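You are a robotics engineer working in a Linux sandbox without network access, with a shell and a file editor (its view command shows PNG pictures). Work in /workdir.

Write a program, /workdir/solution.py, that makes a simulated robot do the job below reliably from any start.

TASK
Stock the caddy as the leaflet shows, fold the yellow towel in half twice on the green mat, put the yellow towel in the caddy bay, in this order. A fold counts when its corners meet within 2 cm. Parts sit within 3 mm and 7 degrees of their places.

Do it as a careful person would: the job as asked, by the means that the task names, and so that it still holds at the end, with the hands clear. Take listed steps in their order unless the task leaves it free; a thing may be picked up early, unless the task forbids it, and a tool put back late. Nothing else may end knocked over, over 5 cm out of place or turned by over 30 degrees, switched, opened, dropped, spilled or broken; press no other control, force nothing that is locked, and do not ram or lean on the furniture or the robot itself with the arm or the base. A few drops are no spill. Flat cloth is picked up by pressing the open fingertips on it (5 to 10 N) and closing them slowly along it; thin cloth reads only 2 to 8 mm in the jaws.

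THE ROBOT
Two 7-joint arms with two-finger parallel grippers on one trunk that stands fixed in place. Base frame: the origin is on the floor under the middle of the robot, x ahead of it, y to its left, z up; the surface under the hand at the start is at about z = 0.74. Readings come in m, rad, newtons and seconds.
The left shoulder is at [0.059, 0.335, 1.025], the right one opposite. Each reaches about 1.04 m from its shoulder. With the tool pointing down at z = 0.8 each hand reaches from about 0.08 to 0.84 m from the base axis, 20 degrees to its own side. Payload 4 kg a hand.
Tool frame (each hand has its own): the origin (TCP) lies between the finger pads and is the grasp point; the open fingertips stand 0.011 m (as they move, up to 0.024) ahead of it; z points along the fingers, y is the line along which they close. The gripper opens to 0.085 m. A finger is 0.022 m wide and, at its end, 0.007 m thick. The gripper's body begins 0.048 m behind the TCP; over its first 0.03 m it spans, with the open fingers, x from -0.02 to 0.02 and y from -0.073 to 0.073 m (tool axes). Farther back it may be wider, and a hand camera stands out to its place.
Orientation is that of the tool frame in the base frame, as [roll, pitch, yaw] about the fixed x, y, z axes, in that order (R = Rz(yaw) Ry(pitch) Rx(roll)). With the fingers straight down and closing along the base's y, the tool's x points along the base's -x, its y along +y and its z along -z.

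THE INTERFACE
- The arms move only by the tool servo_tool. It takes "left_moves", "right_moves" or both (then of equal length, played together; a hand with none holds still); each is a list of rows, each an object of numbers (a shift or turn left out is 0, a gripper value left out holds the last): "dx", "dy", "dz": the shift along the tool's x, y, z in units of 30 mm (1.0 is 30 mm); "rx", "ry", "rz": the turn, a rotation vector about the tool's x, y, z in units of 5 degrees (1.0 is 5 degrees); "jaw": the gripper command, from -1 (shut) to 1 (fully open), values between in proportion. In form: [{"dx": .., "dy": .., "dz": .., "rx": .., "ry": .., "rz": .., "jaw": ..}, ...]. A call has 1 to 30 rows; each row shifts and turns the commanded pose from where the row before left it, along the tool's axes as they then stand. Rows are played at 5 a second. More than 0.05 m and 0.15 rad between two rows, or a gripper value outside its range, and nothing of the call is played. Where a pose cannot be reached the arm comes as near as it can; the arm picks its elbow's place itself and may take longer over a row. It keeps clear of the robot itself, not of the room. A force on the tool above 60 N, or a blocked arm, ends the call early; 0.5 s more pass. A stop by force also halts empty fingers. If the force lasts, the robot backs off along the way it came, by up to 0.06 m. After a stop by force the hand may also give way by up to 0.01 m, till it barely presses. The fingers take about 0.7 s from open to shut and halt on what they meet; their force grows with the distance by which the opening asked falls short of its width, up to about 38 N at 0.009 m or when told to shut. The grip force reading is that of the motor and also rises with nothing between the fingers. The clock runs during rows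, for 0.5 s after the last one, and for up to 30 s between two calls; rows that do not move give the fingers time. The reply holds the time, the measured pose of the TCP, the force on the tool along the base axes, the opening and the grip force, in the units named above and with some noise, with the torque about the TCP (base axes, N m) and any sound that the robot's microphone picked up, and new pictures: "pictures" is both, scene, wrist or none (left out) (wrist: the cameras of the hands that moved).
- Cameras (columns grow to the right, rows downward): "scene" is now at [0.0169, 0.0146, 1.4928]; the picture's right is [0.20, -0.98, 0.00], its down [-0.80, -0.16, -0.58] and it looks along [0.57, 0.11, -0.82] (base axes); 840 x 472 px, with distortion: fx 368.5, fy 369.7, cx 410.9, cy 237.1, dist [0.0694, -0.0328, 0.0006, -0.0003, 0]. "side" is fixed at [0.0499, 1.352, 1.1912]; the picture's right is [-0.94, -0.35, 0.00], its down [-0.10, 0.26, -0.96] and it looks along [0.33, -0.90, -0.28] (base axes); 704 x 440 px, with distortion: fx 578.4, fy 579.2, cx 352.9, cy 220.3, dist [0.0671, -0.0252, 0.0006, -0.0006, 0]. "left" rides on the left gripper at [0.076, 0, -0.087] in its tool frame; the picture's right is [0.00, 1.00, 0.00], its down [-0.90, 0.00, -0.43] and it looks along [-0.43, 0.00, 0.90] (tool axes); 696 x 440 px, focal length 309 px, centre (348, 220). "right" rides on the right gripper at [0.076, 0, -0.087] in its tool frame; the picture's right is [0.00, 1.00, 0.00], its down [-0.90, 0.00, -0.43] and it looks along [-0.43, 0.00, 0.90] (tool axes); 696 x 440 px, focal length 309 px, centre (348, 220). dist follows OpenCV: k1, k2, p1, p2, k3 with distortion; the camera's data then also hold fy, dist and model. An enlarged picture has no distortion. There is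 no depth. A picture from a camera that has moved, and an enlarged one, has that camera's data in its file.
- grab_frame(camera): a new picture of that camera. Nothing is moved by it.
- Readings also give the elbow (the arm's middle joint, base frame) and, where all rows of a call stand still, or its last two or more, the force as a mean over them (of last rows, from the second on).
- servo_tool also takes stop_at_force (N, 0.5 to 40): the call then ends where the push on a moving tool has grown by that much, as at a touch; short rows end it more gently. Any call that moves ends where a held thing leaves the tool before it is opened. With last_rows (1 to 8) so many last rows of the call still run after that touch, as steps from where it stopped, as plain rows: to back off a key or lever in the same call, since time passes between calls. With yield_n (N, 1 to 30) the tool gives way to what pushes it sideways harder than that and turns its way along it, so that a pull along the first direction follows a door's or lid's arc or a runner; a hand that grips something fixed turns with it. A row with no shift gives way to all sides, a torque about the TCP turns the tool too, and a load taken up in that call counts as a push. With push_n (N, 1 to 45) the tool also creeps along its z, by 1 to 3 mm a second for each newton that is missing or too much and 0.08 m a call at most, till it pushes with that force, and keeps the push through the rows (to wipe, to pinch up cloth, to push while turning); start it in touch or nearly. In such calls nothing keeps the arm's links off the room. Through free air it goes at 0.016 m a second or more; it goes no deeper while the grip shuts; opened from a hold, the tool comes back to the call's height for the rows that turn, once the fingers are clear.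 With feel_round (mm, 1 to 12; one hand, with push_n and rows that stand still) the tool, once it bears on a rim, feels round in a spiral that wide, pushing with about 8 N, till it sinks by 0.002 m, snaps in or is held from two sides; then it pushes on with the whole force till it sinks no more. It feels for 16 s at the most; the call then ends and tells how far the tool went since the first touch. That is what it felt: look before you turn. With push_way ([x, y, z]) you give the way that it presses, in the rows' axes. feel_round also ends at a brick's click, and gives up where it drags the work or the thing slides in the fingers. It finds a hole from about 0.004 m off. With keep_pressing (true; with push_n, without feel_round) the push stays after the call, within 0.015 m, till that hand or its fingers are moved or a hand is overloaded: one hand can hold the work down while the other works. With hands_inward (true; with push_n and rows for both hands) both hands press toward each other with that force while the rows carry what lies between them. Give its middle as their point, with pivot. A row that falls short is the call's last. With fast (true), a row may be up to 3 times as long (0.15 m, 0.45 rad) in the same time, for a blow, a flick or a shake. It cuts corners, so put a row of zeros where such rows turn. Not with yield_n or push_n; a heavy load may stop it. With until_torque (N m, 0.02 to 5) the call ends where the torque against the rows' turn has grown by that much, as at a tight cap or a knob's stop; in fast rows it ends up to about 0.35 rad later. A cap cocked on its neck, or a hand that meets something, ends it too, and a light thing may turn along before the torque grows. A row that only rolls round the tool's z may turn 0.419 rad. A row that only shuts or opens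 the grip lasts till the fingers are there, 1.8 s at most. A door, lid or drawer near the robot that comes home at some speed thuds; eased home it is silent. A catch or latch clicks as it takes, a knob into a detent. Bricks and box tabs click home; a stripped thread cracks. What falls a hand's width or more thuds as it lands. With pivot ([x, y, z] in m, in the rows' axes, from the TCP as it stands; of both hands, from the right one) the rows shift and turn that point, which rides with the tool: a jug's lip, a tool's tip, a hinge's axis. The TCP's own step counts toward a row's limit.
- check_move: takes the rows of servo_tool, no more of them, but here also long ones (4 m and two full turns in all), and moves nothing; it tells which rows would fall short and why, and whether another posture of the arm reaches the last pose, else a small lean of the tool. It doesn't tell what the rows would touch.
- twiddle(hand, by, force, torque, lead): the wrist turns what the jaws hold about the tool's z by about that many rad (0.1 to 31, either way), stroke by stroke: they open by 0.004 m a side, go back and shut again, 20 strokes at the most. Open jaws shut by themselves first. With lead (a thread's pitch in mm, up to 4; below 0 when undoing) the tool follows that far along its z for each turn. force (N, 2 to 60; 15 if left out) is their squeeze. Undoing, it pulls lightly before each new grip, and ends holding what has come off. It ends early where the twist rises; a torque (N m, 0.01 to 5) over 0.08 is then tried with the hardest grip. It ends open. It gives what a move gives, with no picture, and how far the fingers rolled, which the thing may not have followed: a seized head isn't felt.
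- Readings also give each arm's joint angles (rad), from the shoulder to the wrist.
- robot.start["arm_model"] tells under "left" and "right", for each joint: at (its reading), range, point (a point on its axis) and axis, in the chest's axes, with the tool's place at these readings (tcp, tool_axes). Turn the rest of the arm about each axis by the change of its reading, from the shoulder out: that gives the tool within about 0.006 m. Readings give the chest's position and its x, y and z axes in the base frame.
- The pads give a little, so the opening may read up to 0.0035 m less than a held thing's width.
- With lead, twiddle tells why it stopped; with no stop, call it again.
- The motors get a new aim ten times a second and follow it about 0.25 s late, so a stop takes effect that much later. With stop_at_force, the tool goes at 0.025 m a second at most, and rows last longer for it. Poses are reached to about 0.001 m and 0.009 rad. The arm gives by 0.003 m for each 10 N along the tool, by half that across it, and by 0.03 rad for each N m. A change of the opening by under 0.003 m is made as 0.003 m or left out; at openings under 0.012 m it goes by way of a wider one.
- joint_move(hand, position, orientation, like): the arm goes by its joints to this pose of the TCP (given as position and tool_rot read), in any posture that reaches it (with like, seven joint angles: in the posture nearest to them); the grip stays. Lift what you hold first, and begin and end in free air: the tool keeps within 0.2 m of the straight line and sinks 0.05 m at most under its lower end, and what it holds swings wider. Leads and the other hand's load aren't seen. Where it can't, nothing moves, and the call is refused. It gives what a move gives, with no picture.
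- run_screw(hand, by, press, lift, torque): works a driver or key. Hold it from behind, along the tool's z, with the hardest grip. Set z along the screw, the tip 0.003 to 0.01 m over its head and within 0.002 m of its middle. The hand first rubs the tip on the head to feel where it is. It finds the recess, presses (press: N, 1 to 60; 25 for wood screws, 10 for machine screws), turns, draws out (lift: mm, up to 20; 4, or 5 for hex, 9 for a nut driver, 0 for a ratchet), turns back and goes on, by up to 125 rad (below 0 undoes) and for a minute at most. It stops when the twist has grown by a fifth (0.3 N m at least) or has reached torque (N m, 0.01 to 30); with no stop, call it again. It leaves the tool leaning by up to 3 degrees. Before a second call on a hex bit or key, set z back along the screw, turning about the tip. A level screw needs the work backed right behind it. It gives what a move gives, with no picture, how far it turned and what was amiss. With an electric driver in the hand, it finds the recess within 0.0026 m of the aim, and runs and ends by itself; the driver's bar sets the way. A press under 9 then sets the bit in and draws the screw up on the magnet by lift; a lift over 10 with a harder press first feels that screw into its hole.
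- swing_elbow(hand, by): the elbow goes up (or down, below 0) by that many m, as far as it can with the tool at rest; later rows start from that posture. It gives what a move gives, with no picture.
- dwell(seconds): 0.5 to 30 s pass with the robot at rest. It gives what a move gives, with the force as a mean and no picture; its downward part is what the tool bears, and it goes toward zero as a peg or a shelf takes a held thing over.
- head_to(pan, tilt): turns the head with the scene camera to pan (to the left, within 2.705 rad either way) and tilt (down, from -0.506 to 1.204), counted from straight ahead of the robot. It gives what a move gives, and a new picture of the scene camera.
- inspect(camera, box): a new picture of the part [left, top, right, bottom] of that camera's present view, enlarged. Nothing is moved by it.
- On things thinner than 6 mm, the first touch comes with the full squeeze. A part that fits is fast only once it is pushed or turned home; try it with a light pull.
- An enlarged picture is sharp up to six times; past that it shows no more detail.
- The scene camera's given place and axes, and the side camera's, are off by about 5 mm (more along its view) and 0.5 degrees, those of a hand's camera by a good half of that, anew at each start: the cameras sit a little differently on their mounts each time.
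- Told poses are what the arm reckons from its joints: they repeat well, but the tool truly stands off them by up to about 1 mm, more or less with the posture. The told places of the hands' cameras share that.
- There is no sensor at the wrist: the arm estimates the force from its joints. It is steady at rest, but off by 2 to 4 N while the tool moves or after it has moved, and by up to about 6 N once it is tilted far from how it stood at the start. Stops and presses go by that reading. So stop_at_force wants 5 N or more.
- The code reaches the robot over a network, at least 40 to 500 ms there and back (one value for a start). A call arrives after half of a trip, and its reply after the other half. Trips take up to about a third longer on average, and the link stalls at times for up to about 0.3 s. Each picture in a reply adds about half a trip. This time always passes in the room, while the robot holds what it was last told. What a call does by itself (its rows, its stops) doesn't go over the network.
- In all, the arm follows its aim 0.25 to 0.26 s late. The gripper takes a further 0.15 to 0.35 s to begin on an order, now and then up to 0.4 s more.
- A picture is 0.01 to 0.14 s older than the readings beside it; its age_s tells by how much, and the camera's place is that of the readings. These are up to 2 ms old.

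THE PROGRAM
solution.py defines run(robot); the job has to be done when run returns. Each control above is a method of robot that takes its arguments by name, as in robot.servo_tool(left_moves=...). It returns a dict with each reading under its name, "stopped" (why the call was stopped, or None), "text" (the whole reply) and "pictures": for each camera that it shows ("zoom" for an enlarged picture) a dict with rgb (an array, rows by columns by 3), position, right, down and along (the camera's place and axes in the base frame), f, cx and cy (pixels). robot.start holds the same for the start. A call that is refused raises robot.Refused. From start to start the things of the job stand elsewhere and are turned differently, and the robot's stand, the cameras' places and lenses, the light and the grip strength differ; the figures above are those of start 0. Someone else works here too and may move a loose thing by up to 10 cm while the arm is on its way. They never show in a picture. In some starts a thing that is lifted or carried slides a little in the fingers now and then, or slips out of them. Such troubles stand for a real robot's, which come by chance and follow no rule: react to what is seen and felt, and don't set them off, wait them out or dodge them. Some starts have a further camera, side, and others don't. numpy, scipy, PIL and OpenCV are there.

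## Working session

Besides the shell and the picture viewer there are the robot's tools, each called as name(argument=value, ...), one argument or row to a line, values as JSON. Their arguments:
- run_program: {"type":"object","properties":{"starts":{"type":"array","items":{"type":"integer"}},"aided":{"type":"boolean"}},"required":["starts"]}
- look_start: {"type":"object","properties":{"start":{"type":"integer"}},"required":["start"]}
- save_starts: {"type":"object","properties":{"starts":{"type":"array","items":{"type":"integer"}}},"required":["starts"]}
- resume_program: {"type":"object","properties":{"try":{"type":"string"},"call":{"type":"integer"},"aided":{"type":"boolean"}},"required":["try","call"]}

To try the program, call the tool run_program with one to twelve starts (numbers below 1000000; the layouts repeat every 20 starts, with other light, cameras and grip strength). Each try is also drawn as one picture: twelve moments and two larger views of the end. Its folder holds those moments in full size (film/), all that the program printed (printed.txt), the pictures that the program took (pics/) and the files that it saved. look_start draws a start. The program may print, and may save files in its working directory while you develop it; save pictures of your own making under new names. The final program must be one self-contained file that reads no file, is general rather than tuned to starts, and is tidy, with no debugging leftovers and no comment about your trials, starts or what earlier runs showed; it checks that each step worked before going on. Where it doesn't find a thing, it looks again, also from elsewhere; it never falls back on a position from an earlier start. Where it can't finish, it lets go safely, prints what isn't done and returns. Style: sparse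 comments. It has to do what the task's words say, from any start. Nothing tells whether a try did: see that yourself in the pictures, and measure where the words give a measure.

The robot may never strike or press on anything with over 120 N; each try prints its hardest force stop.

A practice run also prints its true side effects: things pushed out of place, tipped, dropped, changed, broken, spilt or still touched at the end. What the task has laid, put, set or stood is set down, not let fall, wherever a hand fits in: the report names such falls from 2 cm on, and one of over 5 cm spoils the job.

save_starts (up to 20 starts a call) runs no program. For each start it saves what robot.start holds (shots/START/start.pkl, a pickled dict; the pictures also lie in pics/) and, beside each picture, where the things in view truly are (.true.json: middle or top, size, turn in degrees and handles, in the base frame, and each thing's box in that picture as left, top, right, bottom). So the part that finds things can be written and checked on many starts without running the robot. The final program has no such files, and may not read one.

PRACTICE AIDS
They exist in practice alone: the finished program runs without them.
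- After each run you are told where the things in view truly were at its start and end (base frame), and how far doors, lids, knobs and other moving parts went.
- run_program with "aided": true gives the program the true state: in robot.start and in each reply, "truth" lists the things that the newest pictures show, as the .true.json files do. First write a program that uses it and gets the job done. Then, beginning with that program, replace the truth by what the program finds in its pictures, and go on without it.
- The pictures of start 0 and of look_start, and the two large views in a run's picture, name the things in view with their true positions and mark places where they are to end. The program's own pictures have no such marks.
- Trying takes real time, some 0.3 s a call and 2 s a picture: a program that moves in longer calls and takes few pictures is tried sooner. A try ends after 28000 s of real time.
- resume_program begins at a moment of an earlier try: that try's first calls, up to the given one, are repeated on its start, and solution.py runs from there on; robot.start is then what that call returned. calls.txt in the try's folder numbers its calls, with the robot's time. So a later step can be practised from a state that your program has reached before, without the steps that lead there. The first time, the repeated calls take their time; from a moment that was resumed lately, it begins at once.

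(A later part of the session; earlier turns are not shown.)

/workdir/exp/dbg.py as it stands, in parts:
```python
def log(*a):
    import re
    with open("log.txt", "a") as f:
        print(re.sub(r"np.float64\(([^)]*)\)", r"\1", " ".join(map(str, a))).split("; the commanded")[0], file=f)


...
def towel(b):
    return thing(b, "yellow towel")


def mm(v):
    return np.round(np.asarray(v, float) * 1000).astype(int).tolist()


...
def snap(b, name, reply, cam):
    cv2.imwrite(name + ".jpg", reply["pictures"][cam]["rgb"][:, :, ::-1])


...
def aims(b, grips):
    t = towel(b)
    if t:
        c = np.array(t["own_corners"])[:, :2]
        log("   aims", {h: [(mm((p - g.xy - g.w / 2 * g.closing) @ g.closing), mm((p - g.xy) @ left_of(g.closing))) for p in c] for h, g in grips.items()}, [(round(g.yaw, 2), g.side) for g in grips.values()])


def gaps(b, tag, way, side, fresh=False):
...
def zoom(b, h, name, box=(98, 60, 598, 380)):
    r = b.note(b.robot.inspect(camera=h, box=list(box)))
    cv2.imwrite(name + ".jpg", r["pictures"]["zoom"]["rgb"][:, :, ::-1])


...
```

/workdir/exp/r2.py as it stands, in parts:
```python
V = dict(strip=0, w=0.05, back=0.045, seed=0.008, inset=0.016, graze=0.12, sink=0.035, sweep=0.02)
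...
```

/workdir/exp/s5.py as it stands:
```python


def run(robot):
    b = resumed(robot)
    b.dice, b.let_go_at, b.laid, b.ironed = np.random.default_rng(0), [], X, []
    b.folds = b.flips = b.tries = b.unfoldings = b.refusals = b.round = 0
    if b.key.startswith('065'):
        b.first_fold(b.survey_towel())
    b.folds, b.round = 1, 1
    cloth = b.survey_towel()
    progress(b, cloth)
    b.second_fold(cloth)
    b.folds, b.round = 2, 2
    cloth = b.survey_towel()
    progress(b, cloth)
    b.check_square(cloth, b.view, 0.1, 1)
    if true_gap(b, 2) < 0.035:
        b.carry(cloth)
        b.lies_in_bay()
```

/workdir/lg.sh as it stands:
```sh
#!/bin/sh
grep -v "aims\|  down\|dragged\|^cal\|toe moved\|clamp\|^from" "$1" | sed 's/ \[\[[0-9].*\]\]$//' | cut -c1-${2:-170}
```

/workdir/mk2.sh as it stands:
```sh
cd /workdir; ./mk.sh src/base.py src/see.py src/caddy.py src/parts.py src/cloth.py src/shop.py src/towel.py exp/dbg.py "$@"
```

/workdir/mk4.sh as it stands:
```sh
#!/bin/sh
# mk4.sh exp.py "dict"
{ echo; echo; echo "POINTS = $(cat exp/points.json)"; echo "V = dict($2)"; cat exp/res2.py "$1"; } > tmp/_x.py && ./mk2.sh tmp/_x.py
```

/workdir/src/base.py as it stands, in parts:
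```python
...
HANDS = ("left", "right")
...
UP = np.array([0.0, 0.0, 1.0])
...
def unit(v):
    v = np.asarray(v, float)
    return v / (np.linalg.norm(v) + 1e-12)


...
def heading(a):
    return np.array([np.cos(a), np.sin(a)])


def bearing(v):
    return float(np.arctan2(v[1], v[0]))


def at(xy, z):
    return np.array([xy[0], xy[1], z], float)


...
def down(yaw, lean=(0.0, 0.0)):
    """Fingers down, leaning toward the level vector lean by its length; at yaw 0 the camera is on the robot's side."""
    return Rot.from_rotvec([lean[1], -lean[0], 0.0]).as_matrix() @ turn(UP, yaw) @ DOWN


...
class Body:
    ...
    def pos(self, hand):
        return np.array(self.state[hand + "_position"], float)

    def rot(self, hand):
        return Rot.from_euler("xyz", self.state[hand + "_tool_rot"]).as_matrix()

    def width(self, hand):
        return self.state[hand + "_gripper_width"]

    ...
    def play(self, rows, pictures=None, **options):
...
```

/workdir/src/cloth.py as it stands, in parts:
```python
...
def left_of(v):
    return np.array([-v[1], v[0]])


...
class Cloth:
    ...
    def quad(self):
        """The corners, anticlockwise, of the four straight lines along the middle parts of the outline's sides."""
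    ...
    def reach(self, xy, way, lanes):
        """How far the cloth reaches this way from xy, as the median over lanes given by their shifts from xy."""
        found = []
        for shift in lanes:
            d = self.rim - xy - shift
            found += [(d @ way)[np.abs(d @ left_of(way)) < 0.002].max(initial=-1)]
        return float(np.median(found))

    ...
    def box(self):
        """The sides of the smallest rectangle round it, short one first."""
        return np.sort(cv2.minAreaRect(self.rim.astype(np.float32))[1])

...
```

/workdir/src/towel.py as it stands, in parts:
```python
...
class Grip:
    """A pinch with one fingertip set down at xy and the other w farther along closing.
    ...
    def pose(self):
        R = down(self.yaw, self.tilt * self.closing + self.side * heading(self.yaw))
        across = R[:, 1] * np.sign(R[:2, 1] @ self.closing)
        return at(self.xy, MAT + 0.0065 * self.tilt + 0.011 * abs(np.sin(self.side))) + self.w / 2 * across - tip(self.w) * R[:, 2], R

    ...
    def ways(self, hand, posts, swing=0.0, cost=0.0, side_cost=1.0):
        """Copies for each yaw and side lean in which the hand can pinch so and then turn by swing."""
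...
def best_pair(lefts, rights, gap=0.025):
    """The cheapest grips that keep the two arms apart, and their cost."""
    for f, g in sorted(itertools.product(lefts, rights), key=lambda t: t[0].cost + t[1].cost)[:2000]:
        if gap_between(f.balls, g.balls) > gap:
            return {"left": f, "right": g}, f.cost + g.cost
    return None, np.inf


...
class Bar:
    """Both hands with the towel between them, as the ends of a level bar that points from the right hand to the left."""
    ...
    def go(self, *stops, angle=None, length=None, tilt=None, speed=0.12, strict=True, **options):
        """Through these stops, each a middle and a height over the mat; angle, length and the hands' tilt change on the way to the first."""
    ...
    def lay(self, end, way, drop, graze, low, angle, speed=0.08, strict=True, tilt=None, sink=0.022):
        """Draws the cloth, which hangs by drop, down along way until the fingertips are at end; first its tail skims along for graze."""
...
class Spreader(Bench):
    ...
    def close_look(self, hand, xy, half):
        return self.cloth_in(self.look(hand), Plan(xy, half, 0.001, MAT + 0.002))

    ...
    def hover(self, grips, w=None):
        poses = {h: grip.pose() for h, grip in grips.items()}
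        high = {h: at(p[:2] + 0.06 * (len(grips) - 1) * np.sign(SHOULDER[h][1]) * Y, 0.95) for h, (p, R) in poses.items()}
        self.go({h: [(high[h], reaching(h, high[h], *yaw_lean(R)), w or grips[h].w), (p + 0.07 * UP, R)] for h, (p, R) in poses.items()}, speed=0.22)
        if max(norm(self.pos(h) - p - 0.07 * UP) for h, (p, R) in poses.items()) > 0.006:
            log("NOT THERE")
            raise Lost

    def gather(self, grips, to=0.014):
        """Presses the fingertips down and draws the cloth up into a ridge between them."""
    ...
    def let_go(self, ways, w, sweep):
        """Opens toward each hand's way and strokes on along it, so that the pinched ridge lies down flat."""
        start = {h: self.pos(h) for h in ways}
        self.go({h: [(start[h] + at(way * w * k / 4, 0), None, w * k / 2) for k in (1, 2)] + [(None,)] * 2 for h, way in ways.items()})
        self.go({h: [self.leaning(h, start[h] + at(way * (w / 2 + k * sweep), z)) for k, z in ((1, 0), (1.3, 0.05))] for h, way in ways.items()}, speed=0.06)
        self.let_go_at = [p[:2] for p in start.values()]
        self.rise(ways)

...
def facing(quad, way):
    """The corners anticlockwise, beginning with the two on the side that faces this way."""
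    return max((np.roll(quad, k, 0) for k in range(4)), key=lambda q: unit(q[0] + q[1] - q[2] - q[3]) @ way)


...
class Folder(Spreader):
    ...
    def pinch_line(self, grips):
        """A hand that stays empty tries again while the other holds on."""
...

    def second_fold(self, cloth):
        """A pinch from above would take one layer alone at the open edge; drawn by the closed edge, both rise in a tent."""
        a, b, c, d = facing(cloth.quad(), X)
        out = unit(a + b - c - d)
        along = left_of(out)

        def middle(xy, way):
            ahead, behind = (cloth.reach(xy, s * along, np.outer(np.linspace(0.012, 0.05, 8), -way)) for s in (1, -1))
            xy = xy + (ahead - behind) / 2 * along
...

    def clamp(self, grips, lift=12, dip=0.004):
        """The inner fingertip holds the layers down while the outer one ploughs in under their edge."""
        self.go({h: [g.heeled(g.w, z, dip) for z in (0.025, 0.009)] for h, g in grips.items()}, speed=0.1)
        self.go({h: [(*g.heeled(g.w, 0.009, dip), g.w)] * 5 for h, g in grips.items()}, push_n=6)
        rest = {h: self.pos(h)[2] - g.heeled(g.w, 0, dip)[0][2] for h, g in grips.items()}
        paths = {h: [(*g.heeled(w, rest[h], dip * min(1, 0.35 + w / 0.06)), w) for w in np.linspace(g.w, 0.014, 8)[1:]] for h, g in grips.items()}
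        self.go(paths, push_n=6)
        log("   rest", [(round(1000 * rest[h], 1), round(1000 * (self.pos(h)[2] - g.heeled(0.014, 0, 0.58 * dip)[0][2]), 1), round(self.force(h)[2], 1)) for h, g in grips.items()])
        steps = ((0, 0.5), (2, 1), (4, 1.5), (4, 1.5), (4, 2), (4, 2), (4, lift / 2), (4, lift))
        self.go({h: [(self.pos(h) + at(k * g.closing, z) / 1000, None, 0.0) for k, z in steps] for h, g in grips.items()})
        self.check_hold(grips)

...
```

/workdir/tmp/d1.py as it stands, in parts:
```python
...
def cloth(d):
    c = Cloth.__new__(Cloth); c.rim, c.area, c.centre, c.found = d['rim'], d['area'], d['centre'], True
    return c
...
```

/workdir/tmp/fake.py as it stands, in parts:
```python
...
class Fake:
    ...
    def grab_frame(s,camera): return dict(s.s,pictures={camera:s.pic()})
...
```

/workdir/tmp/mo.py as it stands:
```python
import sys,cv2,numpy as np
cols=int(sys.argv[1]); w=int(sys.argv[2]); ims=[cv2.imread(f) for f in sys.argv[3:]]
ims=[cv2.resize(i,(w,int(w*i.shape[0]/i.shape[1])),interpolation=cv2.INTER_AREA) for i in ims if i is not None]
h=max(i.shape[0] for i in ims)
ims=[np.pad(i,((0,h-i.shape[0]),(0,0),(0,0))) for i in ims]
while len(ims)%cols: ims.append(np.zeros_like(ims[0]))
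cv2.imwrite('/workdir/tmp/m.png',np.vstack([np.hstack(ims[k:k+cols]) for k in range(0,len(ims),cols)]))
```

```bash
cd /workdir && sed -n 270,450p src/towel.py; ./mk4.sh exp/s5.py 'strip=0, w=0.05, back=0.045, seed=0.008, inset=0.016, graze=0.12, sink=0.035, sweep=0.02'
```

```text
        for ends, way in (((i, j), X), ((j, i), -X)):
            swing = wrap(np.pi / 2 - bearing(cloth.rim[ends[0]] - cloth.rim[ends[1]]))
            if abs(swing) < 2.0:
                closing = left_of(cloth.rim[j] - cloth.rim[i])
                grips, cost = best_pair(*(tip_grips(cloth, k, closing, 1.6, on_top(k), h, self.posts(), swing) for h, k in zip(HANDS, ends)))
                best = min(best, (0.04 * cost + 0.005 * abs(swing) + 0.025 * (way[0] < 0), grips, way), key=lambda b: b[0])
        return best

    def choose_pair(self, cloth):
        """Grips at two points that likely lie on one edge of the towel, the way to lay it, and whether these are its corners."""
        like = dict(cloth.tips())
        pairs = [(i, j) for i in like for j in like if i != j]
        for i in [i for i in like if like[i] > 0.2]:
            after, before = cloth.legs(i)
            pairs += [(i, after), (before, i)]
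        options = []
        for i, j in pairs:
            d, stray, q = norm(cloth.rim[i] - cloth.rim[j]), cloth.stray(i, j), [like.get(k, 0.0) for k in (i, j)]
            stale = sum(norm(cloth.rim[k] - xy) < 0.07 for k in (i, j) for xy in self.let_go_at)
            if d > 0.11 and (j - i) % len(cloth.rim) < len(cloth.rim) / 2:
                score = 0.12 * sum(np.sqrt(q)) + 0.5 * min(d, 0.62 - d) - (2 - 1.5 * np.sqrt(min(q))) * stray - 0.06 * stale
                score -= 3 * max(0, 0.285 - d) * (cloth.area > 0.62 * AREA)
                options.append((score + self.dice.normal(0, 0.002 * min(self.flips, 12)), i, j, cloth.area > 0.7 * AREA and 0.275 < d < 0.335 and stray < 0.015))

        def layered(k):
            return cloth.area < 0.6 * AREA and like.get(k, 0) > 0.2 and min(norm(cloth.rim[e] - cloth.rim[k]) for e in cloth.legs(k)) > 0.12

        best = (0.09, None, None, False)
        for score, i, j, clean in sorted(options)[::-1]:
            if score > best[0]:
                cost, grips, way = self.pair_grips(cloth, i, j, layered)
                best = max(best, (score - cost, grips, way, clean), key=lambda b: b[0])
        log("   best %.3f" % best[0], best[2:])
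        return best[1:]

    def lay_out(self, bar, way=X, length=None, drop=0.305):
        """Lays whatever hangs from the hands down along way."""
        x = self.mat[0]
        start, end = (max(x - 0.25, 0.28), min(x + 0.14, 0.77)) if way[0] > 0 else (min(x + 0.21, 0.83), x - 0.135)
        self.laid, self.ironed = way, []
        bar.go((bar.middle, 0.36), length=length, strict=False)
        bar.lay(np.array([end, self.mat[1] - 0.01]), way, drop, abs(end - start) - drop + 0.02, 0.006, np.pi / 2, 0.11, False)
        self.let_go({h: way for h in HANDS}, 0.016, 0.03)

    def spread(self, cloth, grips, way, taut, peel):
        self.pinch_tips(grips, peel)
        bar = Bar(self)
        extent = np.abs((cloth.rim - grips["left"].tip) @ left_of(unit(grips["left"].tip - grips["right"].tip))).max()
        bar.go((bar.middle, 0.16), (bar.middle, 0.36), length=bar.length - 0.004, speed=0.15)
        if not taut:
            bar.go((np.array([max(self.mat[0] - 0.19, 0.3), self.mat[1]]), 0.37), angle=np.pi / 2, speed=0.15)
            bar.go((bar.middle, 0.37), length=0.44, stop_at_force=5)
            log("   taut", mm(bar.length))
        self.lay_out(bar, way, bar.length - 0.006 * (not taut), np.clip(extent - 0.02, 0.278, 0.305) if cloth.area > 0.85 * AREA else 0.305)

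    def iron(self, hand, grip):
        """One fingertip holds the cloth while the other strokes outward over the rim, which turns over whatever is folded in there."""
        pose = lambda w, height: grip.heeled(w, height, -0.0006)
        self.make_room(hand)
        if not self.fly(hand, *pose(0.012, 0.05), 0.012):
            raise Lost
        self.move(hand, *pose(0.012, 0.004), speed=0.08)
        self.go({hand: [(*pose(w, 0.004), w) for w in np.r_[[0.012] * 3, np.linspace(0.012, grip.w, 9)]] + [(None,)] * 2}, push_n=6)
        log("   ironed", hand, round(1000 * (self.pos(hand)[2] - tip(grip.w) - MAT), 1), round(self.force(hand)[2], 1), grip.side)
        above = self.pos(hand) + 0.05 * UP
        if self.move(hand, above, speed=0.1)["stopped"]:
            self.move(hand, above, speed=0.1)

    def smooth(self, cloth):
        """Irons out the corners where the outline stays short of them; False if there is nothing left to try."""
        posts, done = self.posts(), []
        for lack, xy, out in cloth.lacks(self.laid):
            xy = cloth.lane(xy, out) if (0.009 if (xy - cloth.centre) @ self.laid > 0 else 0.016) < lack < 0.045 else None
            tried = [before for p, before in self.ironed if xy is not None and norm(p - xy) < 0.06]
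            if xy is None or tried and lack > tried[-1] - 0.004 or len(tried) > 1:
                continue
            ways = [(way.cost + 0.1 * (h == "right"), h, way) for h in HANDS for way in Grip(xy + 0.026 * out, -out, 0.082).ways(h, posts) if abs(way.side) < 0.5]
            log("   lane", mm(lack), mm(xy - cloth.centre), out.round(1), len(ways), len(tried))
            if ways and (xy + 0.026 * out)[0] > self.mat[0] - MAT_HALF[0]:
                _, hand, way = min(ways, key=lambda w: w[0])
                self.iron(hand, way)
                done.append((xy, lack))
        self.ironed += done
        return bool(done)

    def flatten(self, cloth, folded):
        """One step toward a flat towel; a folded one is opened by the top layer at its open edge, which lies far."""
        self.flips += 1
        if folded:
            ends = (np.argmax(cloth.rim @ way) for way in (((1, -1), (1, 1)) if folded == 1 else ((1, 1), (-1, 1))))
            (_, grips, way), taut = self.pair_grips(cloth, *ends, lambda k: True), False
        else:
            grips, way, taut = self.choose_pair(cloth) if self.let_go_at else (None, None, False)
        if grips:
            drawing("it%02d" % self.round, self.view, cloth, [g.tip for g in grips.values()])
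            self.spread(cloth, grips, way, taut, folded)
        else:
            self.shake_out(cloth, folded or self.round and self.dice.random() < 0.4)

    def recover(self):
        """Puts down whatever the hands still hold and lifts them clear."""
        if any(map(self.holds_cloth, HANDS)):
            held = [h for h in HANDS if self.jaw[h] < -0.99]
            if len(held) == 2:
                return self.lay_out(Bar(self))
        self.rise([h for h in HANDS if self.pos(h)[2] < 0.95] or HANDS)


def facing(quad, way):
    """The corners anticlockwise, beginning with the two on the side that faces this way."""
    return max((np.roll(quad, k, 0) for k in range(4)), key=lambda q: unit(q[0] + q[1] - q[2] - q[3]) @ way)


def bare(whole, top, xy, way, lanes, percentile):
    """By how much the top layer stays short of the outline this way."""
    return max(0.0, np.percentile([whole.reach(xy, way, [lane]) - top.reach(xy, way, [lane]) for lane in lanes], percentile))


class Folder(Spreader):
    """Folds the flat towel by lifting it along the fold line and laying the hanging halves down on each other."""

    def line_grips(self, quad):
        """Top grips at both ends of the line that halves the quad from side to side, closing across that line."""
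        a, b, c, d = facing(quad, Y)
        ends = (a + b) / 2, (c + d) / 2
        swing, closing = wrap(np.pi / 2 - bearing(ends[0] - ends[1])), -left_of(unit(ends[0] - ends[1]))
        ways = [Grip(xy + 0.021 * unit(quad.mean(0) - xy) - 0.022 * closing, closing, 0.044).ways(h, self.posts(), swing) for h, xy in zip(HANDS, ends)]
        grips, _ = best_pair(*ways)
        if not grips:
            raise Lost
        return grips

    def centre_grip(self, hand, grip, inset, length=0.0):
        """Moves a hovering grip to the middle of its edge; what the edge lacks of length is rucked up at its far end."""
        inward = left_of(grip.closing) * (-1 if hand == "left" else 1)
        xy = grip.xy + grip.w / 2 * grip.closing
        cloth = self.close_look(hand, xy, 0.2)
        if not cloth.found:
            raise Lost
        edge = xy - inward * cloth.reach(xy, -inward, np.outer(np.linspace(-0.025, 0.025, 6), grip.closing))
        ahead, behind = (cloth.reach(edge, s * grip.closing, np.outer(np.linspace(0.012, 0.05, 8), inward)) for s in (1, -1))
        middle = edge + inset * inward + (ahead - behind + max(length - ahead - behind, 0) * grip.closing[0]) / 2 * grip.closing
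        log("   centre", hand, "moved", mm([(middle - xy) @ grip.closing, (middle - xy) @ inward]), "edge", mm(ahead + behind))
        if abs((middle - xy) @ grip.closing) > 0.025 or norm(middle - xy) > 0.045:
            raise Lost
        grip.xy = middle - grip.w / 2 * grip.closing

    def unpinch(self, hands):
        """Opens with the fingertips pressed on, which strokes the ridge flat."""
        self.play({h: [{"jaw": 2 * w / MAX_OPEN - 1} for w in (0.012, 0.012, 0.012, 0.012, 0.02, 0.028, 0.036, 0.044, 0.044, 0.044)] for h in hands}, push_n=4)
        self.go({h: [(self.pos(h) + 0.03 * UP,)] for h in hands}, speed=0.1)

    def pinch_line(self, grips):
        """A hand that stays empty tries again while the other holds on."""
        empty = grips
        for _ in range(3):
            self.gather(empty)
            self.go({h: [(self.pos(h) + z / 1000 * UP, None, 0.0) for z in (1, 1.5, 2, 2.5, 3, 3.5, 4, 4)] for h in empty})
            log("   pinched line", [self.width(h) for h in grips])
            empty = {h: grip for h, grip in grips.items() if not self.holds_cloth(h)}
            if not empty:
                return
            self.unpinch(empty)
        if len(empty) < len(grips):
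            self.unpinch(set(grips) - set(empty))
        raise Lost

    def drag(self, shifts):
        """Presses the fingertips, which nearly touch, on the top layer and draws it along."""
        rows = {}
        for h, shift in shifts.items():
            still = {"jaw": self.jaw[h]}
            rows[h] = [still] * 5 + [dict(still, **dict(zip(("dx", "dy", "dz"), self.rot(h).T @ at(shift, 0) / 4 / 0.03)))] * 4
        self.play(rows, push_n=6)
        log("   dragged", [(round(1000 * (self.fingertips(h)[2] - MAT), 1), round(self.force(h)[2], 1)) for h in shifts])
        self.go({h: [(self.pos(h) + 0.03 * UP,)] for h in shifts}, speed=0.1)

    def first_fold(self, cloth):
        grips = self.line_grips(cloth.quad())
        self.hover(grips)
        length = max(SIDES, key=lambda side: abs(side - norm(grips["left"].xy - grips["right"].xy) - 0.042))
```

resume_program(
  try="084_start7",
  call=90,
  aided=true,
)

```text
start 7: the program ran to its end; ended at 274 s after 42 calls; force stops 0; side effects: none; picture: runs/086_start7/film.png
truly, at the start (base frame, m): mix oil bottle middle [0.442, -0.335, 0.789], turned -63.0 degrees; mix oil bottle middle [0.577, -0.186, 0.789], turned -117.0 degrees; fuel stabilizer bottle middle [0.526, -0.339, 0.796], turned -91.0 degrees; grease jar middle [0.51, -0.231, 0.769], turned -170.0 degrees; plug socket middle [0.308, -0.17, 0.771], turned 0.0 degrees; long spark plug middle [0.36, -0.182, 0.787], turned 0.0 degrees; long spark plug middle [0.36, -0.23, 0.787], turned 0.0 degrees; tire gauge middle [0.36, -0.278, 0.808], turned 0.0 degrees; yellow towel middle [0.529, 0.277, 0.76], its own corners [[0.533, 0.291, 0.743], [0.453, 0.226, 0.746], [0.455, 0.21, 0.757], [0.662, 0.313, 0.744]],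 28% lying open; green mat top [0.5, 0.335, 0.742], turned -90.0 degrees; caddy bay top [0.419, -0.01, 0.744], turned -90.0 degrees; tractor caddy middle [0.475, -0.01, 0.757], turned -90.0 degrees; leaflet middle [0.828, -0.079, 0.873], turned -98.0 degrees
truly, at the end (base frame, m): mix oil bottle middle [0.442, -0.335, 0.789], turned -63.0 degrees; mix oil bottle middle [0.577, -0.186, 0.789], turned -117.0 degrees; fuel stabilizer bottle middle [0.526, -0.339, 0.796], turned -91.0 degrees; grease jar middle [0.51, -0.231, 0.769], turned -170.0 degrees; plug socket middle [0.308, -0.17, 0.771], turned 0.0 degrees; long spark plug middle [0.36, -0.182, 0.787], turned 0.0 degrees; long spark plug middle [0.36, -0.23, 0.787], turned 0.0 degrees; tire gauge middle [0.36, -0.278, 0.808], turned 0.0 degrees; yellow towel middle [0.492, 0.255, 0.746], its own corners [[0.586, 0.294, 0.743], [0.577, 0.307, 0.745], [0.57, 0.328, 0.746], [0.57, 0.327, 0.753]], 28% lying open; green mat top [0.5, 0.335, 0.742], turned -90.0 degrees; caddy bay top [0.419, -0.01, 0.744], turned -90.0 degrees; tractor caddy middle [0.475, -0.01, 0.757], turned -90.0 degrees; leaflet middle [0.828, -0.079, 0.873], turned -98.0 degrees
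```

```bash
cd /workdir && ./lg.sh runs/086_start7/log.txt; python3 tmp/mo.py 3 600 runs/086_start7/zh*.jpg runs/086_start7/hang*.jpg runs/086_start7/it02.jpg
```

```text
=== 1 203.9 folds 1 area 0.53 box [173, 306] short [6, 0, 0, 8] stray 6 0.51
   gaps now [((2, 1), [-2, 0, 1]), ((0, 3), [0, -5, 0])]
   tent [(3.68, 0.05), (-1.04, 0.0)]
   rest [(4.8, 2.4, 4.7)]
   pinched [0.0021]
   gaps drawn [((0, 3), [-4, 9, 3]), ((2, 1), [0, 4, 2])]
    [178, -97, -100, 187]
   gaps drawn [((0, 3), [-2, 10, 3]), ((2, 1), [0, 4, 2])]
    [163, -89, -94, 173]
   widths [0.0039, 0.0021]
   again [(3.68, 0.05), (3.68, -0.3)]
   pinched line [0.0039]
   widths [0.0039, 0.0039]
   hanging
   gaps laid max 28 [(2, [0, 0, 3]), (1, [-26, 10, 4]), (0, [-25, 12, 5]), (3, [-2, 1, 10])]
   gaps fold2 max 38 [(0, [0, 0, 1]), (1, [13, -9, 3]), (2, [34, -16, 4]), (3, [33, -16, 11])]
=== 2 273.3 folds 2 area 0.30 box [172, 177] short [9, 3, 2, 18] stray 15 0.28
   gaps now max 38 [(0, [0, 0, 1]), (1, [13, -9, 3]), (2, [34, -16, 4]), (3, [33, -16, 11])]
   square [172, 177] depth 12
   square top [-1, -6] tips 39 all 40 tip [-5, -19]
```

View /workdir/tmp/m.png

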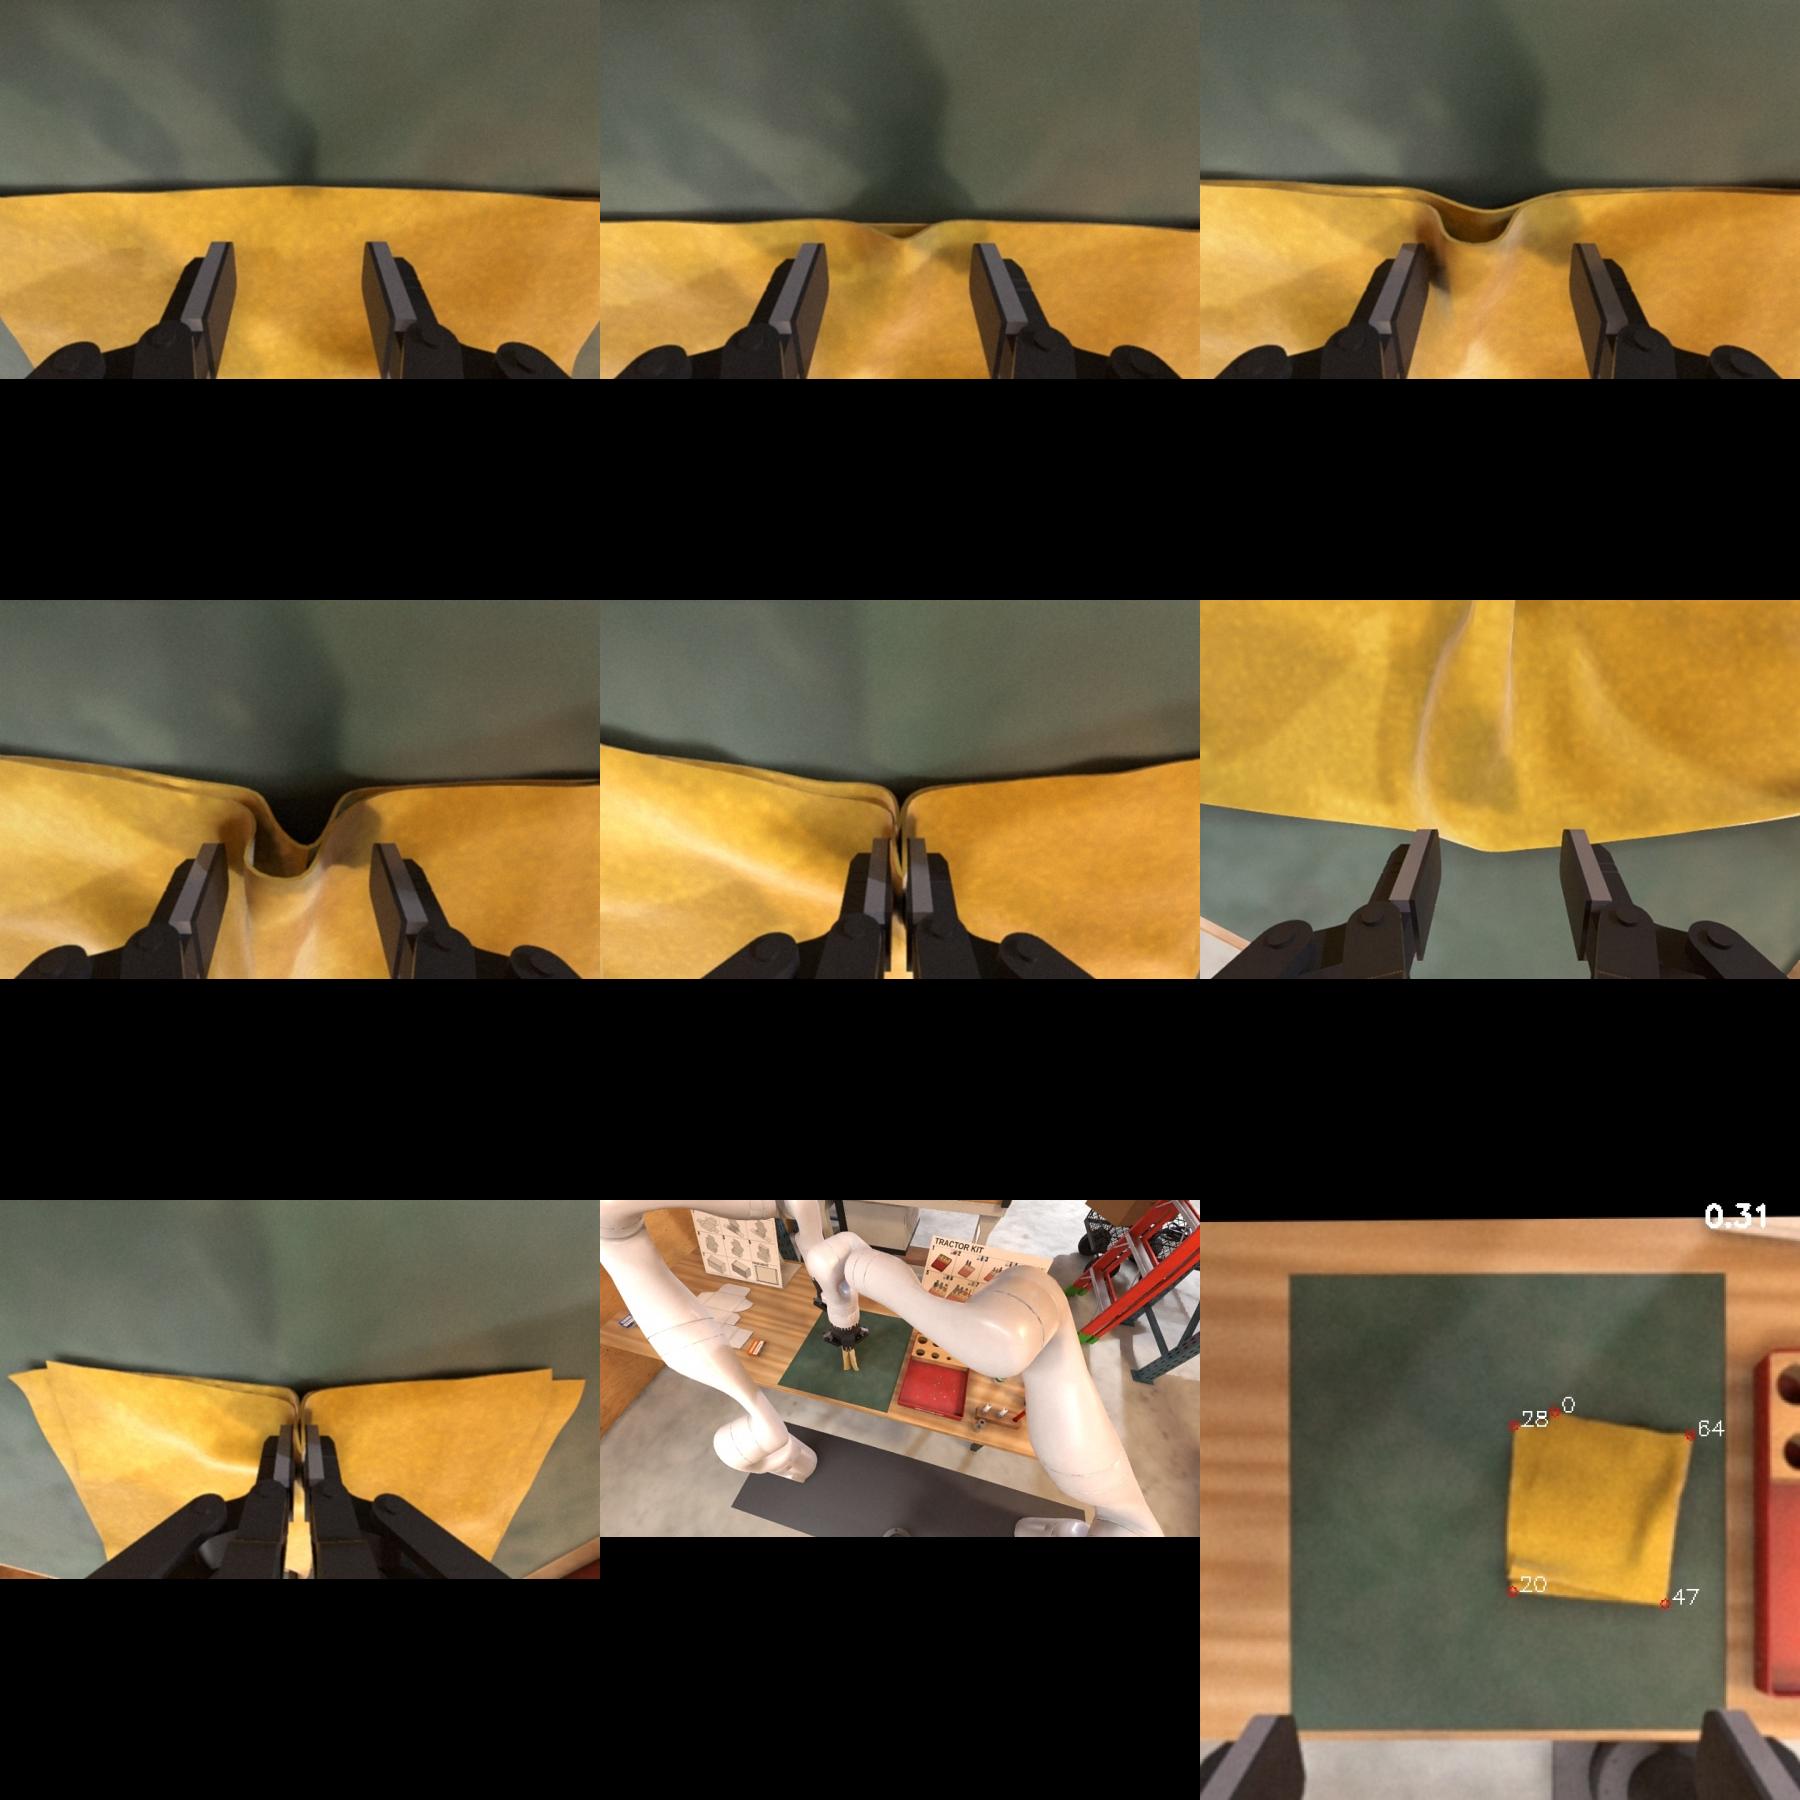

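```bash
cd /workdir && cat exp/dbg.py; cat exp/res2.py; ls runs/086_start7 runs/086_start7/film
```

```text
def log(*a):
    import re
    with open("log.txt", "a") as f:
        print(re.sub(r"np.float64\(([^)]*)\)", r"\1", " ".join(map(str, a))).split("; the commanded")[0], file=f)


def thing(b, name):
    for t in b.state.get("truth", []):
        if t["name"] == name:
            return t


def towel(b):
    return thing(b, "yellow towel")


def mm(v):
    return np.round(np.asarray(v, float) * 1000).astype(int).tolist()


def show(b, tag="", hands=HANDS):
    s = b.state
    log(tag, "t", s["clock"], (s.get("stopped") or "")[:70])
    for h in hands:
        y, l = yaw_lean(b.rot(h))
        log("   ", h, mm(s[h + "_position"]), "yaw %.0f lean %.0f" % (np.degrees(y), np.degrees(norm(l))), "F", s[h + "_force"], "w", s[h + "_gripper_width"], "g", s[h + "_grasp_force"])
    t = towel(b)
    if t:
        log("    towel", mm(t["own_corners"]), t["lies_open"], t["top_z"])


def snap(b, name, reply, cam):
    cv2.imwrite(name + ".jpg", reply["pictures"][cam]["rgb"][:, :, ::-1])


STARTS = {0: [0.508, 0.193, 1.005], 1: [0.45, 0.095, 1.029], 2: [0.453, 0.084, 1.061], 3: [0.452, 0.084, 1.046], 4: [0.527, 0.132, 0.983], 5: [0.376, 0.025, 1.019], 6: [0.446, 0.108, 1.071], 7: [0.416, 0.197, 1.076], 8: [0.447, 0.108, 1.051], 9: [0.376, 0.011, 0.992], 10: [0.437, 0.143, 1.067], 11: [0.449, 0.097, 1.047], 12: [0.454, 0.074, 1.091], 13: [0.52, 0.159, 1.017], 14: [0.455, 0.068, 1.055], 15: [0.451, 0.093, 1.083], 16: [0.514, 0.176, 1.03], 17: [0.505, 0.2, 1.036], 18: [0.375, 0.033, 1.035], 19: [0.449, 0.097, 1.035]}


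def which(robot):
    return min(STARTS, key=lambda k: norm(np.subtract(STARTS[k], robot.start["left_position"])))


def drawing(name, v, c, marks=()):
    im = v.sample(c.plan.points)[:, :, ::-1].copy()
    for p in marks:
        cv2.circle(im, tuple(map(int, c.plan.cell(p))), 5, (255, 0, 0), 2)
    im = im[::-1, ::-1].copy()
    n = c.plan.n - 1
    for i, q in c.tips():
        p = (n - c.plan.cell(c.rim[i])).astype(int)
        cv2.circle(im, tuple(map(int, p)), 3, (0, 0, 255), 1)
        cv2.putText(im, '%d' % (q * 100), (int(p[0]) + 4, int(p[1])), 0, 0.45, (255, 255, 255), 1)
    im = im[50:-50, 50:-50].copy()
    cv2.putText(im, '%.2f' % (c.area / .09), (320, 16), 0, 0.6, (255, 255, 255), 2)
    cv2.imwrite(name + ".jpg", im)


_note = Body.note


def note(self, reply):
    for line in reply.get("text", "").split("\n"):
        if not line.startswith(("clock", "left_", "right_", "chest", "head", "left joints", "right joints", "taken")) and "times; it has" not in line and "stops so far" not in line and line:
            log("      >", reply.get("clock"), line[:260])
    return _note(self, reply)


Body.note = note


def report(b):
    ts = b.state.get("truth", [])
    c = thing(b, "tractor caddy")
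    if c:
        pose = np.r_[c["centre"][:2], np.radians(c["yaw"] + 90)]
        for t in ts:
            if "foot_top_z" in t and t is not c:
                d = local(pose, np.array(t["centre"][:2])) - HOLES[:, :2]
                i = np.argmin(np.linalg.norm(d, axis=1))
                log("TRUE", t["name"][:12], i, mm(d[i]), t["foot_top_z"][0], t["tilt"], t["yaw"] if "spark" in t["name"] else "")


ROUNDS = 40


def nearest_corner(b, p):
    t = towel(b)
    if not t:
        return None
    d = np.array(t["own_corners"])[:, :len(p)] - p
    i = int(np.argmin(np.linalg.norm(d, axis=1)))
    return i, mm(d[i])


def hanging(b):
    b.note(b.robot.grab_frame(camera="scene"))
    t = towel(b)
    if t:
        log("   hanging", mm(np.array(t["own_corners"]) - [0, 0, MAT]))


def aims(b, grips):
    t = towel(b)
    if t:
        c = np.array(t["own_corners"])[:, :2]
        log("   aims", {h: [(mm((p - g.xy - g.w / 2 * g.closing) @ g.closing), mm((p - g.xy) @ left_of(g.closing))) for p in c] for h, g in grips.items()}, [(round(g.yaw, 2), g.side) for g in grips.values()])


def gaps(b, tag, way, side, fresh=False):
    if fresh:
        b.note(b.robot.grab_frame(camera="scene"))
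    t = towel(b)
    if not t:
        return log("   gaps", tag, "no truth")
    c = np.array(t["own_corners"])
    d = np.linalg.norm(c[:, None] - c, axis=-1)
    q = np.c_[c[:, :2] @ way, c[:, :2] @ side, c[:, 2] - MAT]
    if d.max() < 0.1:
        o = np.argsort(q[:, 2])
        log("   gaps", tag, "max", mm(d.max()), [(int(i), mm(q[i] - q[o[0]] * [1, 1, 0])) for i in o])
    else:
        pairs = min((((0, 1), (2, 3)), ((0, 3), (1, 2))), key=lambda p: d[p[0]] + d[p[1]])
        pairs = [sorted(p, key=lambda i: q[i, 2]) for p in sorted(pairs, key=lambda p: -q[p[0], 1])]
        log("   gaps", tag, [((int(i), int(j)), mm(q[j] - q[i])) for i, j in pairs])


def zoom(b, h, name, box=(98, 60, 598, 380)):
    r = b.note(b.robot.inspect(camera=h, box=list(box)))
    cv2.imwrite(name + ".jpg", r["pictures"]["zoom"]["rgb"][:, :, ::-1])


def corner_zoom(b, cloth, name=None, way=(1, 1)):
    import pickle
    px = b.view.project(at(cloth.farthest(unit(way)) - 0.025 * np.array(way), MAT + 0.005))
    x, y = int(np.clip(px[0], 60, 630)), int(np.clip(px[1], 40, 400))
    r = b.note(b.robot.inspect(camera="left", box=[x - 58, y - 37, x + 58, y + 37]))
    v = View(r["pictures"]["zoom"]).corrected(b.mount["left"])
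    name = name or "cz%02d" % b.round
    pickle.dump((r["pictures"]["zoom"], b.mount["left"], towel(b) and towel(b)["own_corners"]), open(name + ".pkl", "wb"))
    cv2.imwrite(name + ".jpg", v.rgb[:, :, ::-1])


def true_gap(b, folds):
    c = np.array(towel(b)["own_corners"])[:, :2]
    d = np.linalg.norm(c[:, None] - c, axis=-1)
    return d.max() if folds == 2 else min(max(d[0, 1], d[2, 3]), max(d[0, 3], d[1, 2]))


def state(b, tag, cloth=None):
    """Per true corner: where it is, how far it is drawn in from the outline's ideal corner, and its height."""
    cloth = cloth or b.survey_towel()
    t = towel(b)
    quad, (short, stray) = cloth.quad(), cloth.flaws()
    out = []
    for k in np.argsort([wrap(bearing(q - cloth.centre)) for q in quad]):
        q = quad[k]
        name = "nf"[int(q[0] > cloth.centre[0])] + "rl"[int(q[1] > cloth.centre[1])]
        if t:
            c = np.array(t["own_corners"])
            i = np.argmin(np.linalg.norm(c[:, :2] - q, axis=1))
            out.append("%s%d r%d z%d s%d" % (name, i, mm(norm(c[i, :2] - q)), mm(c[i, 2] - MAT), mm(min(short[k], 1))))
    log("  *", tag, "%.2f" % (cloth.area / AREA), mm(cloth.box()), "stray", mm(stray), " | ".join(out))
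    return cloth


def corner_pics(b, tag, cloth):
    ims = []
    for q in sorted(cloth.quad(), key=lambda q: wrap(bearing(q - cloth.centre))):
        px = b.view.project(at(q + 0.02 * unit(cloth.centre - q), MAT))
        x, y = int(np.clip(px[0], 60, 630)), int(np.clip(px[1], 40, 400))
        ims.append(cv2.resize(b.robot.inspect(camera="left", box=[x - 58, y - 37, x + 58, y + 37])["pictures"]["zoom"]["rgb"][:, :, ::-1], (420, 268), interpolation=cv2.INTER_AREA))
    cv2.imwrite(tag + ".jpg", np.hstack(ims))


LIMIT = 520


def progress(b, cloth):
    short, stray = cloth.flaws()
    t = towel(b) or {"lies_open": None, "own_corners": [0]}
    log("===", b.round, b.state["clock"], "folds", b.folds, "area %.2f" % (cloth.area / AREA), "box", mm(cloth.box()), "short", mm(np.minimum(short, 1)), "stray", mm(stray), t["lies_open"], mm(t["own_corners"]))
    drawing("it%02d" % b.round, b.view, cloth)
    if cloth.area > 0.9 * AREA:
        state(b, "", cloth)
    if b.folds:
        gaps(b, "now", Y, X)
    return b.round and b.state["clock"] > LIMIT + 80 * b.folds


def layer_picture(b, view, whole, top):
    a = view.sample(whole.plan.points)[:, :, ::-1].copy()
    for c, colour in ((whole, (0, 0, 255)), (top, (255, 0, 0))):
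        if c and c.found:
            for p in c.rim:
                cv2.circle(a, tuple(map(int, whole.plan.cell(p))), 1, colour, -1)
    b.shots = getattr(b, "shots", 0) + 1
    cv2.imwrite("ly%02d_%02d.jpg" % (b.round, b.shots), a[::-1, ::-1])


def resumed(robot):
    b = Folder(robot)
    key = min(POINTS, key=lambda k: abs(POINTS[k][0] - robot.start["clock"]))
    m, c, mat = POINTS[key][1]
    b.key = key
    b.mount, b.caddy, b.mat = {h: np.array(x) for h, x in zip(HANDS, m)}, np.array(c), np.array(mat)
    log("cal", m, c, mat)
    log("from", key)
    b.stocked = list(range(8))
    b.dice, b.let_go_at, b.round, b.laid, b.ironed, b.flips = np.random.default_rng(0), [], 0, X, [], 0
    for h in HANDS:
        if b.width(h) < 0.012:
            b.jaw[h] = -1.0
    return b


def status(b, folds):
    cloth = b.survey_towel()
    short, stray = cloth.flaws()
    t = towel(b)
    log("===", b.round, b.state["clock"], "folds", folds, "area %.2f" % (cloth.area / AREA), "box", mm(cloth.box()), "short", mm(np.minimum(short, 1)), "stray", mm(stray), t["lies_open"], mm(t["own_corners"]))
    drawing("it%02d" % b.round, b.view, cloth)
    b.round += 1
    return cloth


def bay_picture(b):
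    bay = at(placed(b.caddy, BAY), FLOOR)
    b.park("right")
    b.fly("left", *eye_pose("left", bay, outward("left", bay) + np.pi, 0.2, 0.0), MAX_OPEN)
    cv2.imwrite("it99.jpg", b.look("left").sample(Plan(bay, 0.19, 0.001, 0.75).points)[::-1, ::-1, ::-1])
    gaps(b, "end", X, Y)
runs/086_start7:
calls.txt
film
film.png
hang01.jpg
it01.jpg
it02.jpg
log.txt
ly02_01.jpg
pics
printed.txt
solution.py
zh01_0.jpg
zh01_1.jpg
zh01_2.jpg
zh01_3.jpg
zh01_b.jpg
zh01_c.jpg
zh01_d.jpg

runs/086_start7/film:
00_198s.png
01_209s.png
02_221s.png
03_225s.png
04_227s.png
05_240s.png
06_253s.png
07_256s.png
08_257s.png
09_265s.png
10_271s.png
11_274s.png
```

```bash
cd /workdir && cp src/towel.py src/towel_v086.py.bak && python3 - <<'EOF'
import re
s = open('src/towel.py').read()
a = s.index('    def second_fold(self, cloth):')
b = s.index('    def clamp(self, grips')
new = '''    def stroke(self, hand, shift, settle=5):
        """Presses the fingertips on the top layer and draws it along; they stay down."""
        still = {"jaw": self.jaw[hand]}
        self.play({hand: [still] * settle + [dict(still, **dict(zip(("dx", "dy", "dz"), self.rot(hand).T @ at(shift, 0) / 4 / 0.03)))] * 4}, push_n=5)

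    def second_fold(self, cloth):
        """A pinch takes one layer alone, so the top one is drawn back and the lower one pinched; the top one then rides on it."""
        a, b, c, d = facing(cloth.quad(), X)
        out = unit(a + b - c - d)
        along = left_of(out)

        def middle(xy, way):
            ahead, behind = (cloth.reach(xy, s * along, np.outer(np.linspace(0.012, 0.05, 8), -way)) for s in (1, -1))
            xy = xy + (ahead - behind) / 2 * along
            return xy + way * cloth.reach(xy, way, np.outer(np.linspace(-0.008, 0.008, 3), along))

        def edge():
            close = self.close_look("left", far, 0.08)
            return close.reach(far - 0.04 * out, out, np.outer([-0.028, -0.024, 0.024, 0.028], along)) - 0.04

        far, near, posts = middle((a + b) / 2, out), middle((c + d) / 2, -out), self.posts()
        lefts = [g for g in Grip(far + 0.004 * out - 0.022 * along, along, 0.044).ways("left", posts) if g.side * heading(g.yaw) @ out > V["lean"]]
        grips, _ = best_pair(lefts, Grip(near + V["hold"] * out - 0.022 * along, along, 0.044).ways("right", posts), 0.03)
        if not grips:
            raise Lost
        log("   strip", [(round(g.yaw, 2), g.side) for g in grips.values()])
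        self.hover(grips)
        aims(self, grips)
        left, right = grips["left"], grips["right"]
        self.go({"left": [(left.pose()[0] + 0.03 * UP,)], "right": [(right.pose()[0] + 0.008 * UP,)]}, speed=0.1)
        before = edge()
        zoom(self, "left", "zh%02d_0" % self.round)
        self.stroke("right", -V["back"] * out)
        now = edge()
        log("   edge", mm(before), mm(now))
        zoom(self, "left", "zh%02d_1" % self.round)
        gaps(self, "drawn", out, along, True)
        left.xy = far + (now + 0.011 - V["bite"]) * out - 0.022 * along
        self.gather({"left": left})
        zoom(self, "left", "zh%02d_2" % self.round)
        self.go({"left": [(self.pos("left") + z / 1000 * UP, None, 0.0) for z in (1, 1.5, 2, 2.5, 3, 3.5, 4, 4)]})
        log("   widths", [self.width(h) for h in HANDS])
        zoom(self, "left", "zh%02d_3" % self.round)
        self.stroke("right", V["forth"] * out, 1)
        gaps(self, "back", out, along, True)
        right.xy = near + V["inset"] * out - 0.022 * along
        self.go({"right": [(self.pos("right") + 0.015 * UP,), (right.pose()[0] + 0.03 * UP,)]}, speed=0.08)
        zoom(self, "right", "zh%02d_c" % self.round)
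        self.pinch_line({"right": right})
        zoom(self, "left", "zh%02d_d" % self.round, (0, 0, 696, 440))
        gaps(self, "both", out, along, True)
        self.depth = cloth.box()[1] / 2
        bar, drop = Bar(self), self.depth - 0.017
        angle = bar.angle - bearing(out)
        bar.go((bar.middle, drop + 0.03), speed=0.1)
        log("   widths", [self.width(h) for h in HANDS])
        gaps(self, "hanging", out, along, True)
        snap(self, "hang%02d" % self.round, self.robot.grab_frame(camera="side"), "side")
        bar.lay(np.array([bar.middle[0] + 0.01, self.mat[1] - 0.14]), -Y, drop, V["graze"], 0.011, angle, sink=V["sink"])
        gaps(self, "laid", Y, X, True)
        self.let_go({h: -Y for h in HANDS}, 0.016, V["sweep"])
        gaps(self, "fold2", Y, X, True)

'''
s = s[:a] + new + s[b:]
open('src/towel.py', 'w').write(s)
EOF
grep -n "def reach" -A14 src/cloth.py; ls runs/086_start7/pics | head -30; ls shots/7/pics 2>/dev/null; ls shots/5/pics
```

```text
149:    def reach(self, xy, way, lanes):
150-        """How far the cloth reaches this way from xy, as the median over lanes given by their shifts from xy."""
151-        found = []
152-        for shift in lanes:
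153-            d = self.rim - xy - shift
154-            found += [(d @ way)[np.abs(d @ left_of(way)) < 0.002].max(initial=-1)]
155-        return float(np.median(found))
156-
157-    def corner(self, xy, u, v):
158-        """Where the edges that face u and v meet, near xy."""
159-        inner = xy - 0.03 * (u + v)
160-        return inner + sum(p * self.reach(inner, p, np.outer(np.linspace(-0.012, 0.012, 5), q)) for p, q in ((u, v), (v, u)))
161-
162-    def box(self):
163-        """The sides of the smallest rectangle round it, short one first."""
120_left.json
120_left.png
128_zoom.json
128_zoom.png
134_zoom.json
134_zoom.png
136_zoom.json
136_zoom.png
137_scene.json
137_scene.png
139_zoom.json
139_zoom.png
140_scene.json
140_scene.png
143_zoom.json
143_zoom.png
146_zoom.json
146_zoom.png
151_zoom.json
151_zoom.png
153_scene.json
153_scene.png
154_scene.json
154_scene.png
157_scene.json
157_scene.png
161_scene.json
161_scene.png
163_left.json
163_left.png
000_left.json
000_left.png
000_left.true.json
000_right.json
000_right.png
000_right.true.json
000_scene.json
000_scene.png
000_scene.true.json
000_side.json
000_side.png
000_side.true.json
000_left.json
000_left.png
000_left.true.json
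000_right.json
000_right.png
000_right.true.json
000_scene.json
000_scene.png
000_scene.true.json
000_side.json
000_side.png
000_side.true.json
```

```bash
cd /workdir && sed -i 's/np.outer(\[-0.028, -0.024, 0.024, 0.028\], along)/np.outer(np.linspace(-0.02, 0.02, 5), along)/' src/towel.py && ./mk4.sh exp/s5.py 'strip=0, lean=0.04, hold=0.045, back=0.014, forth=0.014, bite=0.007, inset=0.016, graze=0.12, sink=0.035, sweep=0.02' && python3 -c "import ast;ast.parse(open('solution.py').read())"
```

```text
(no output)
```

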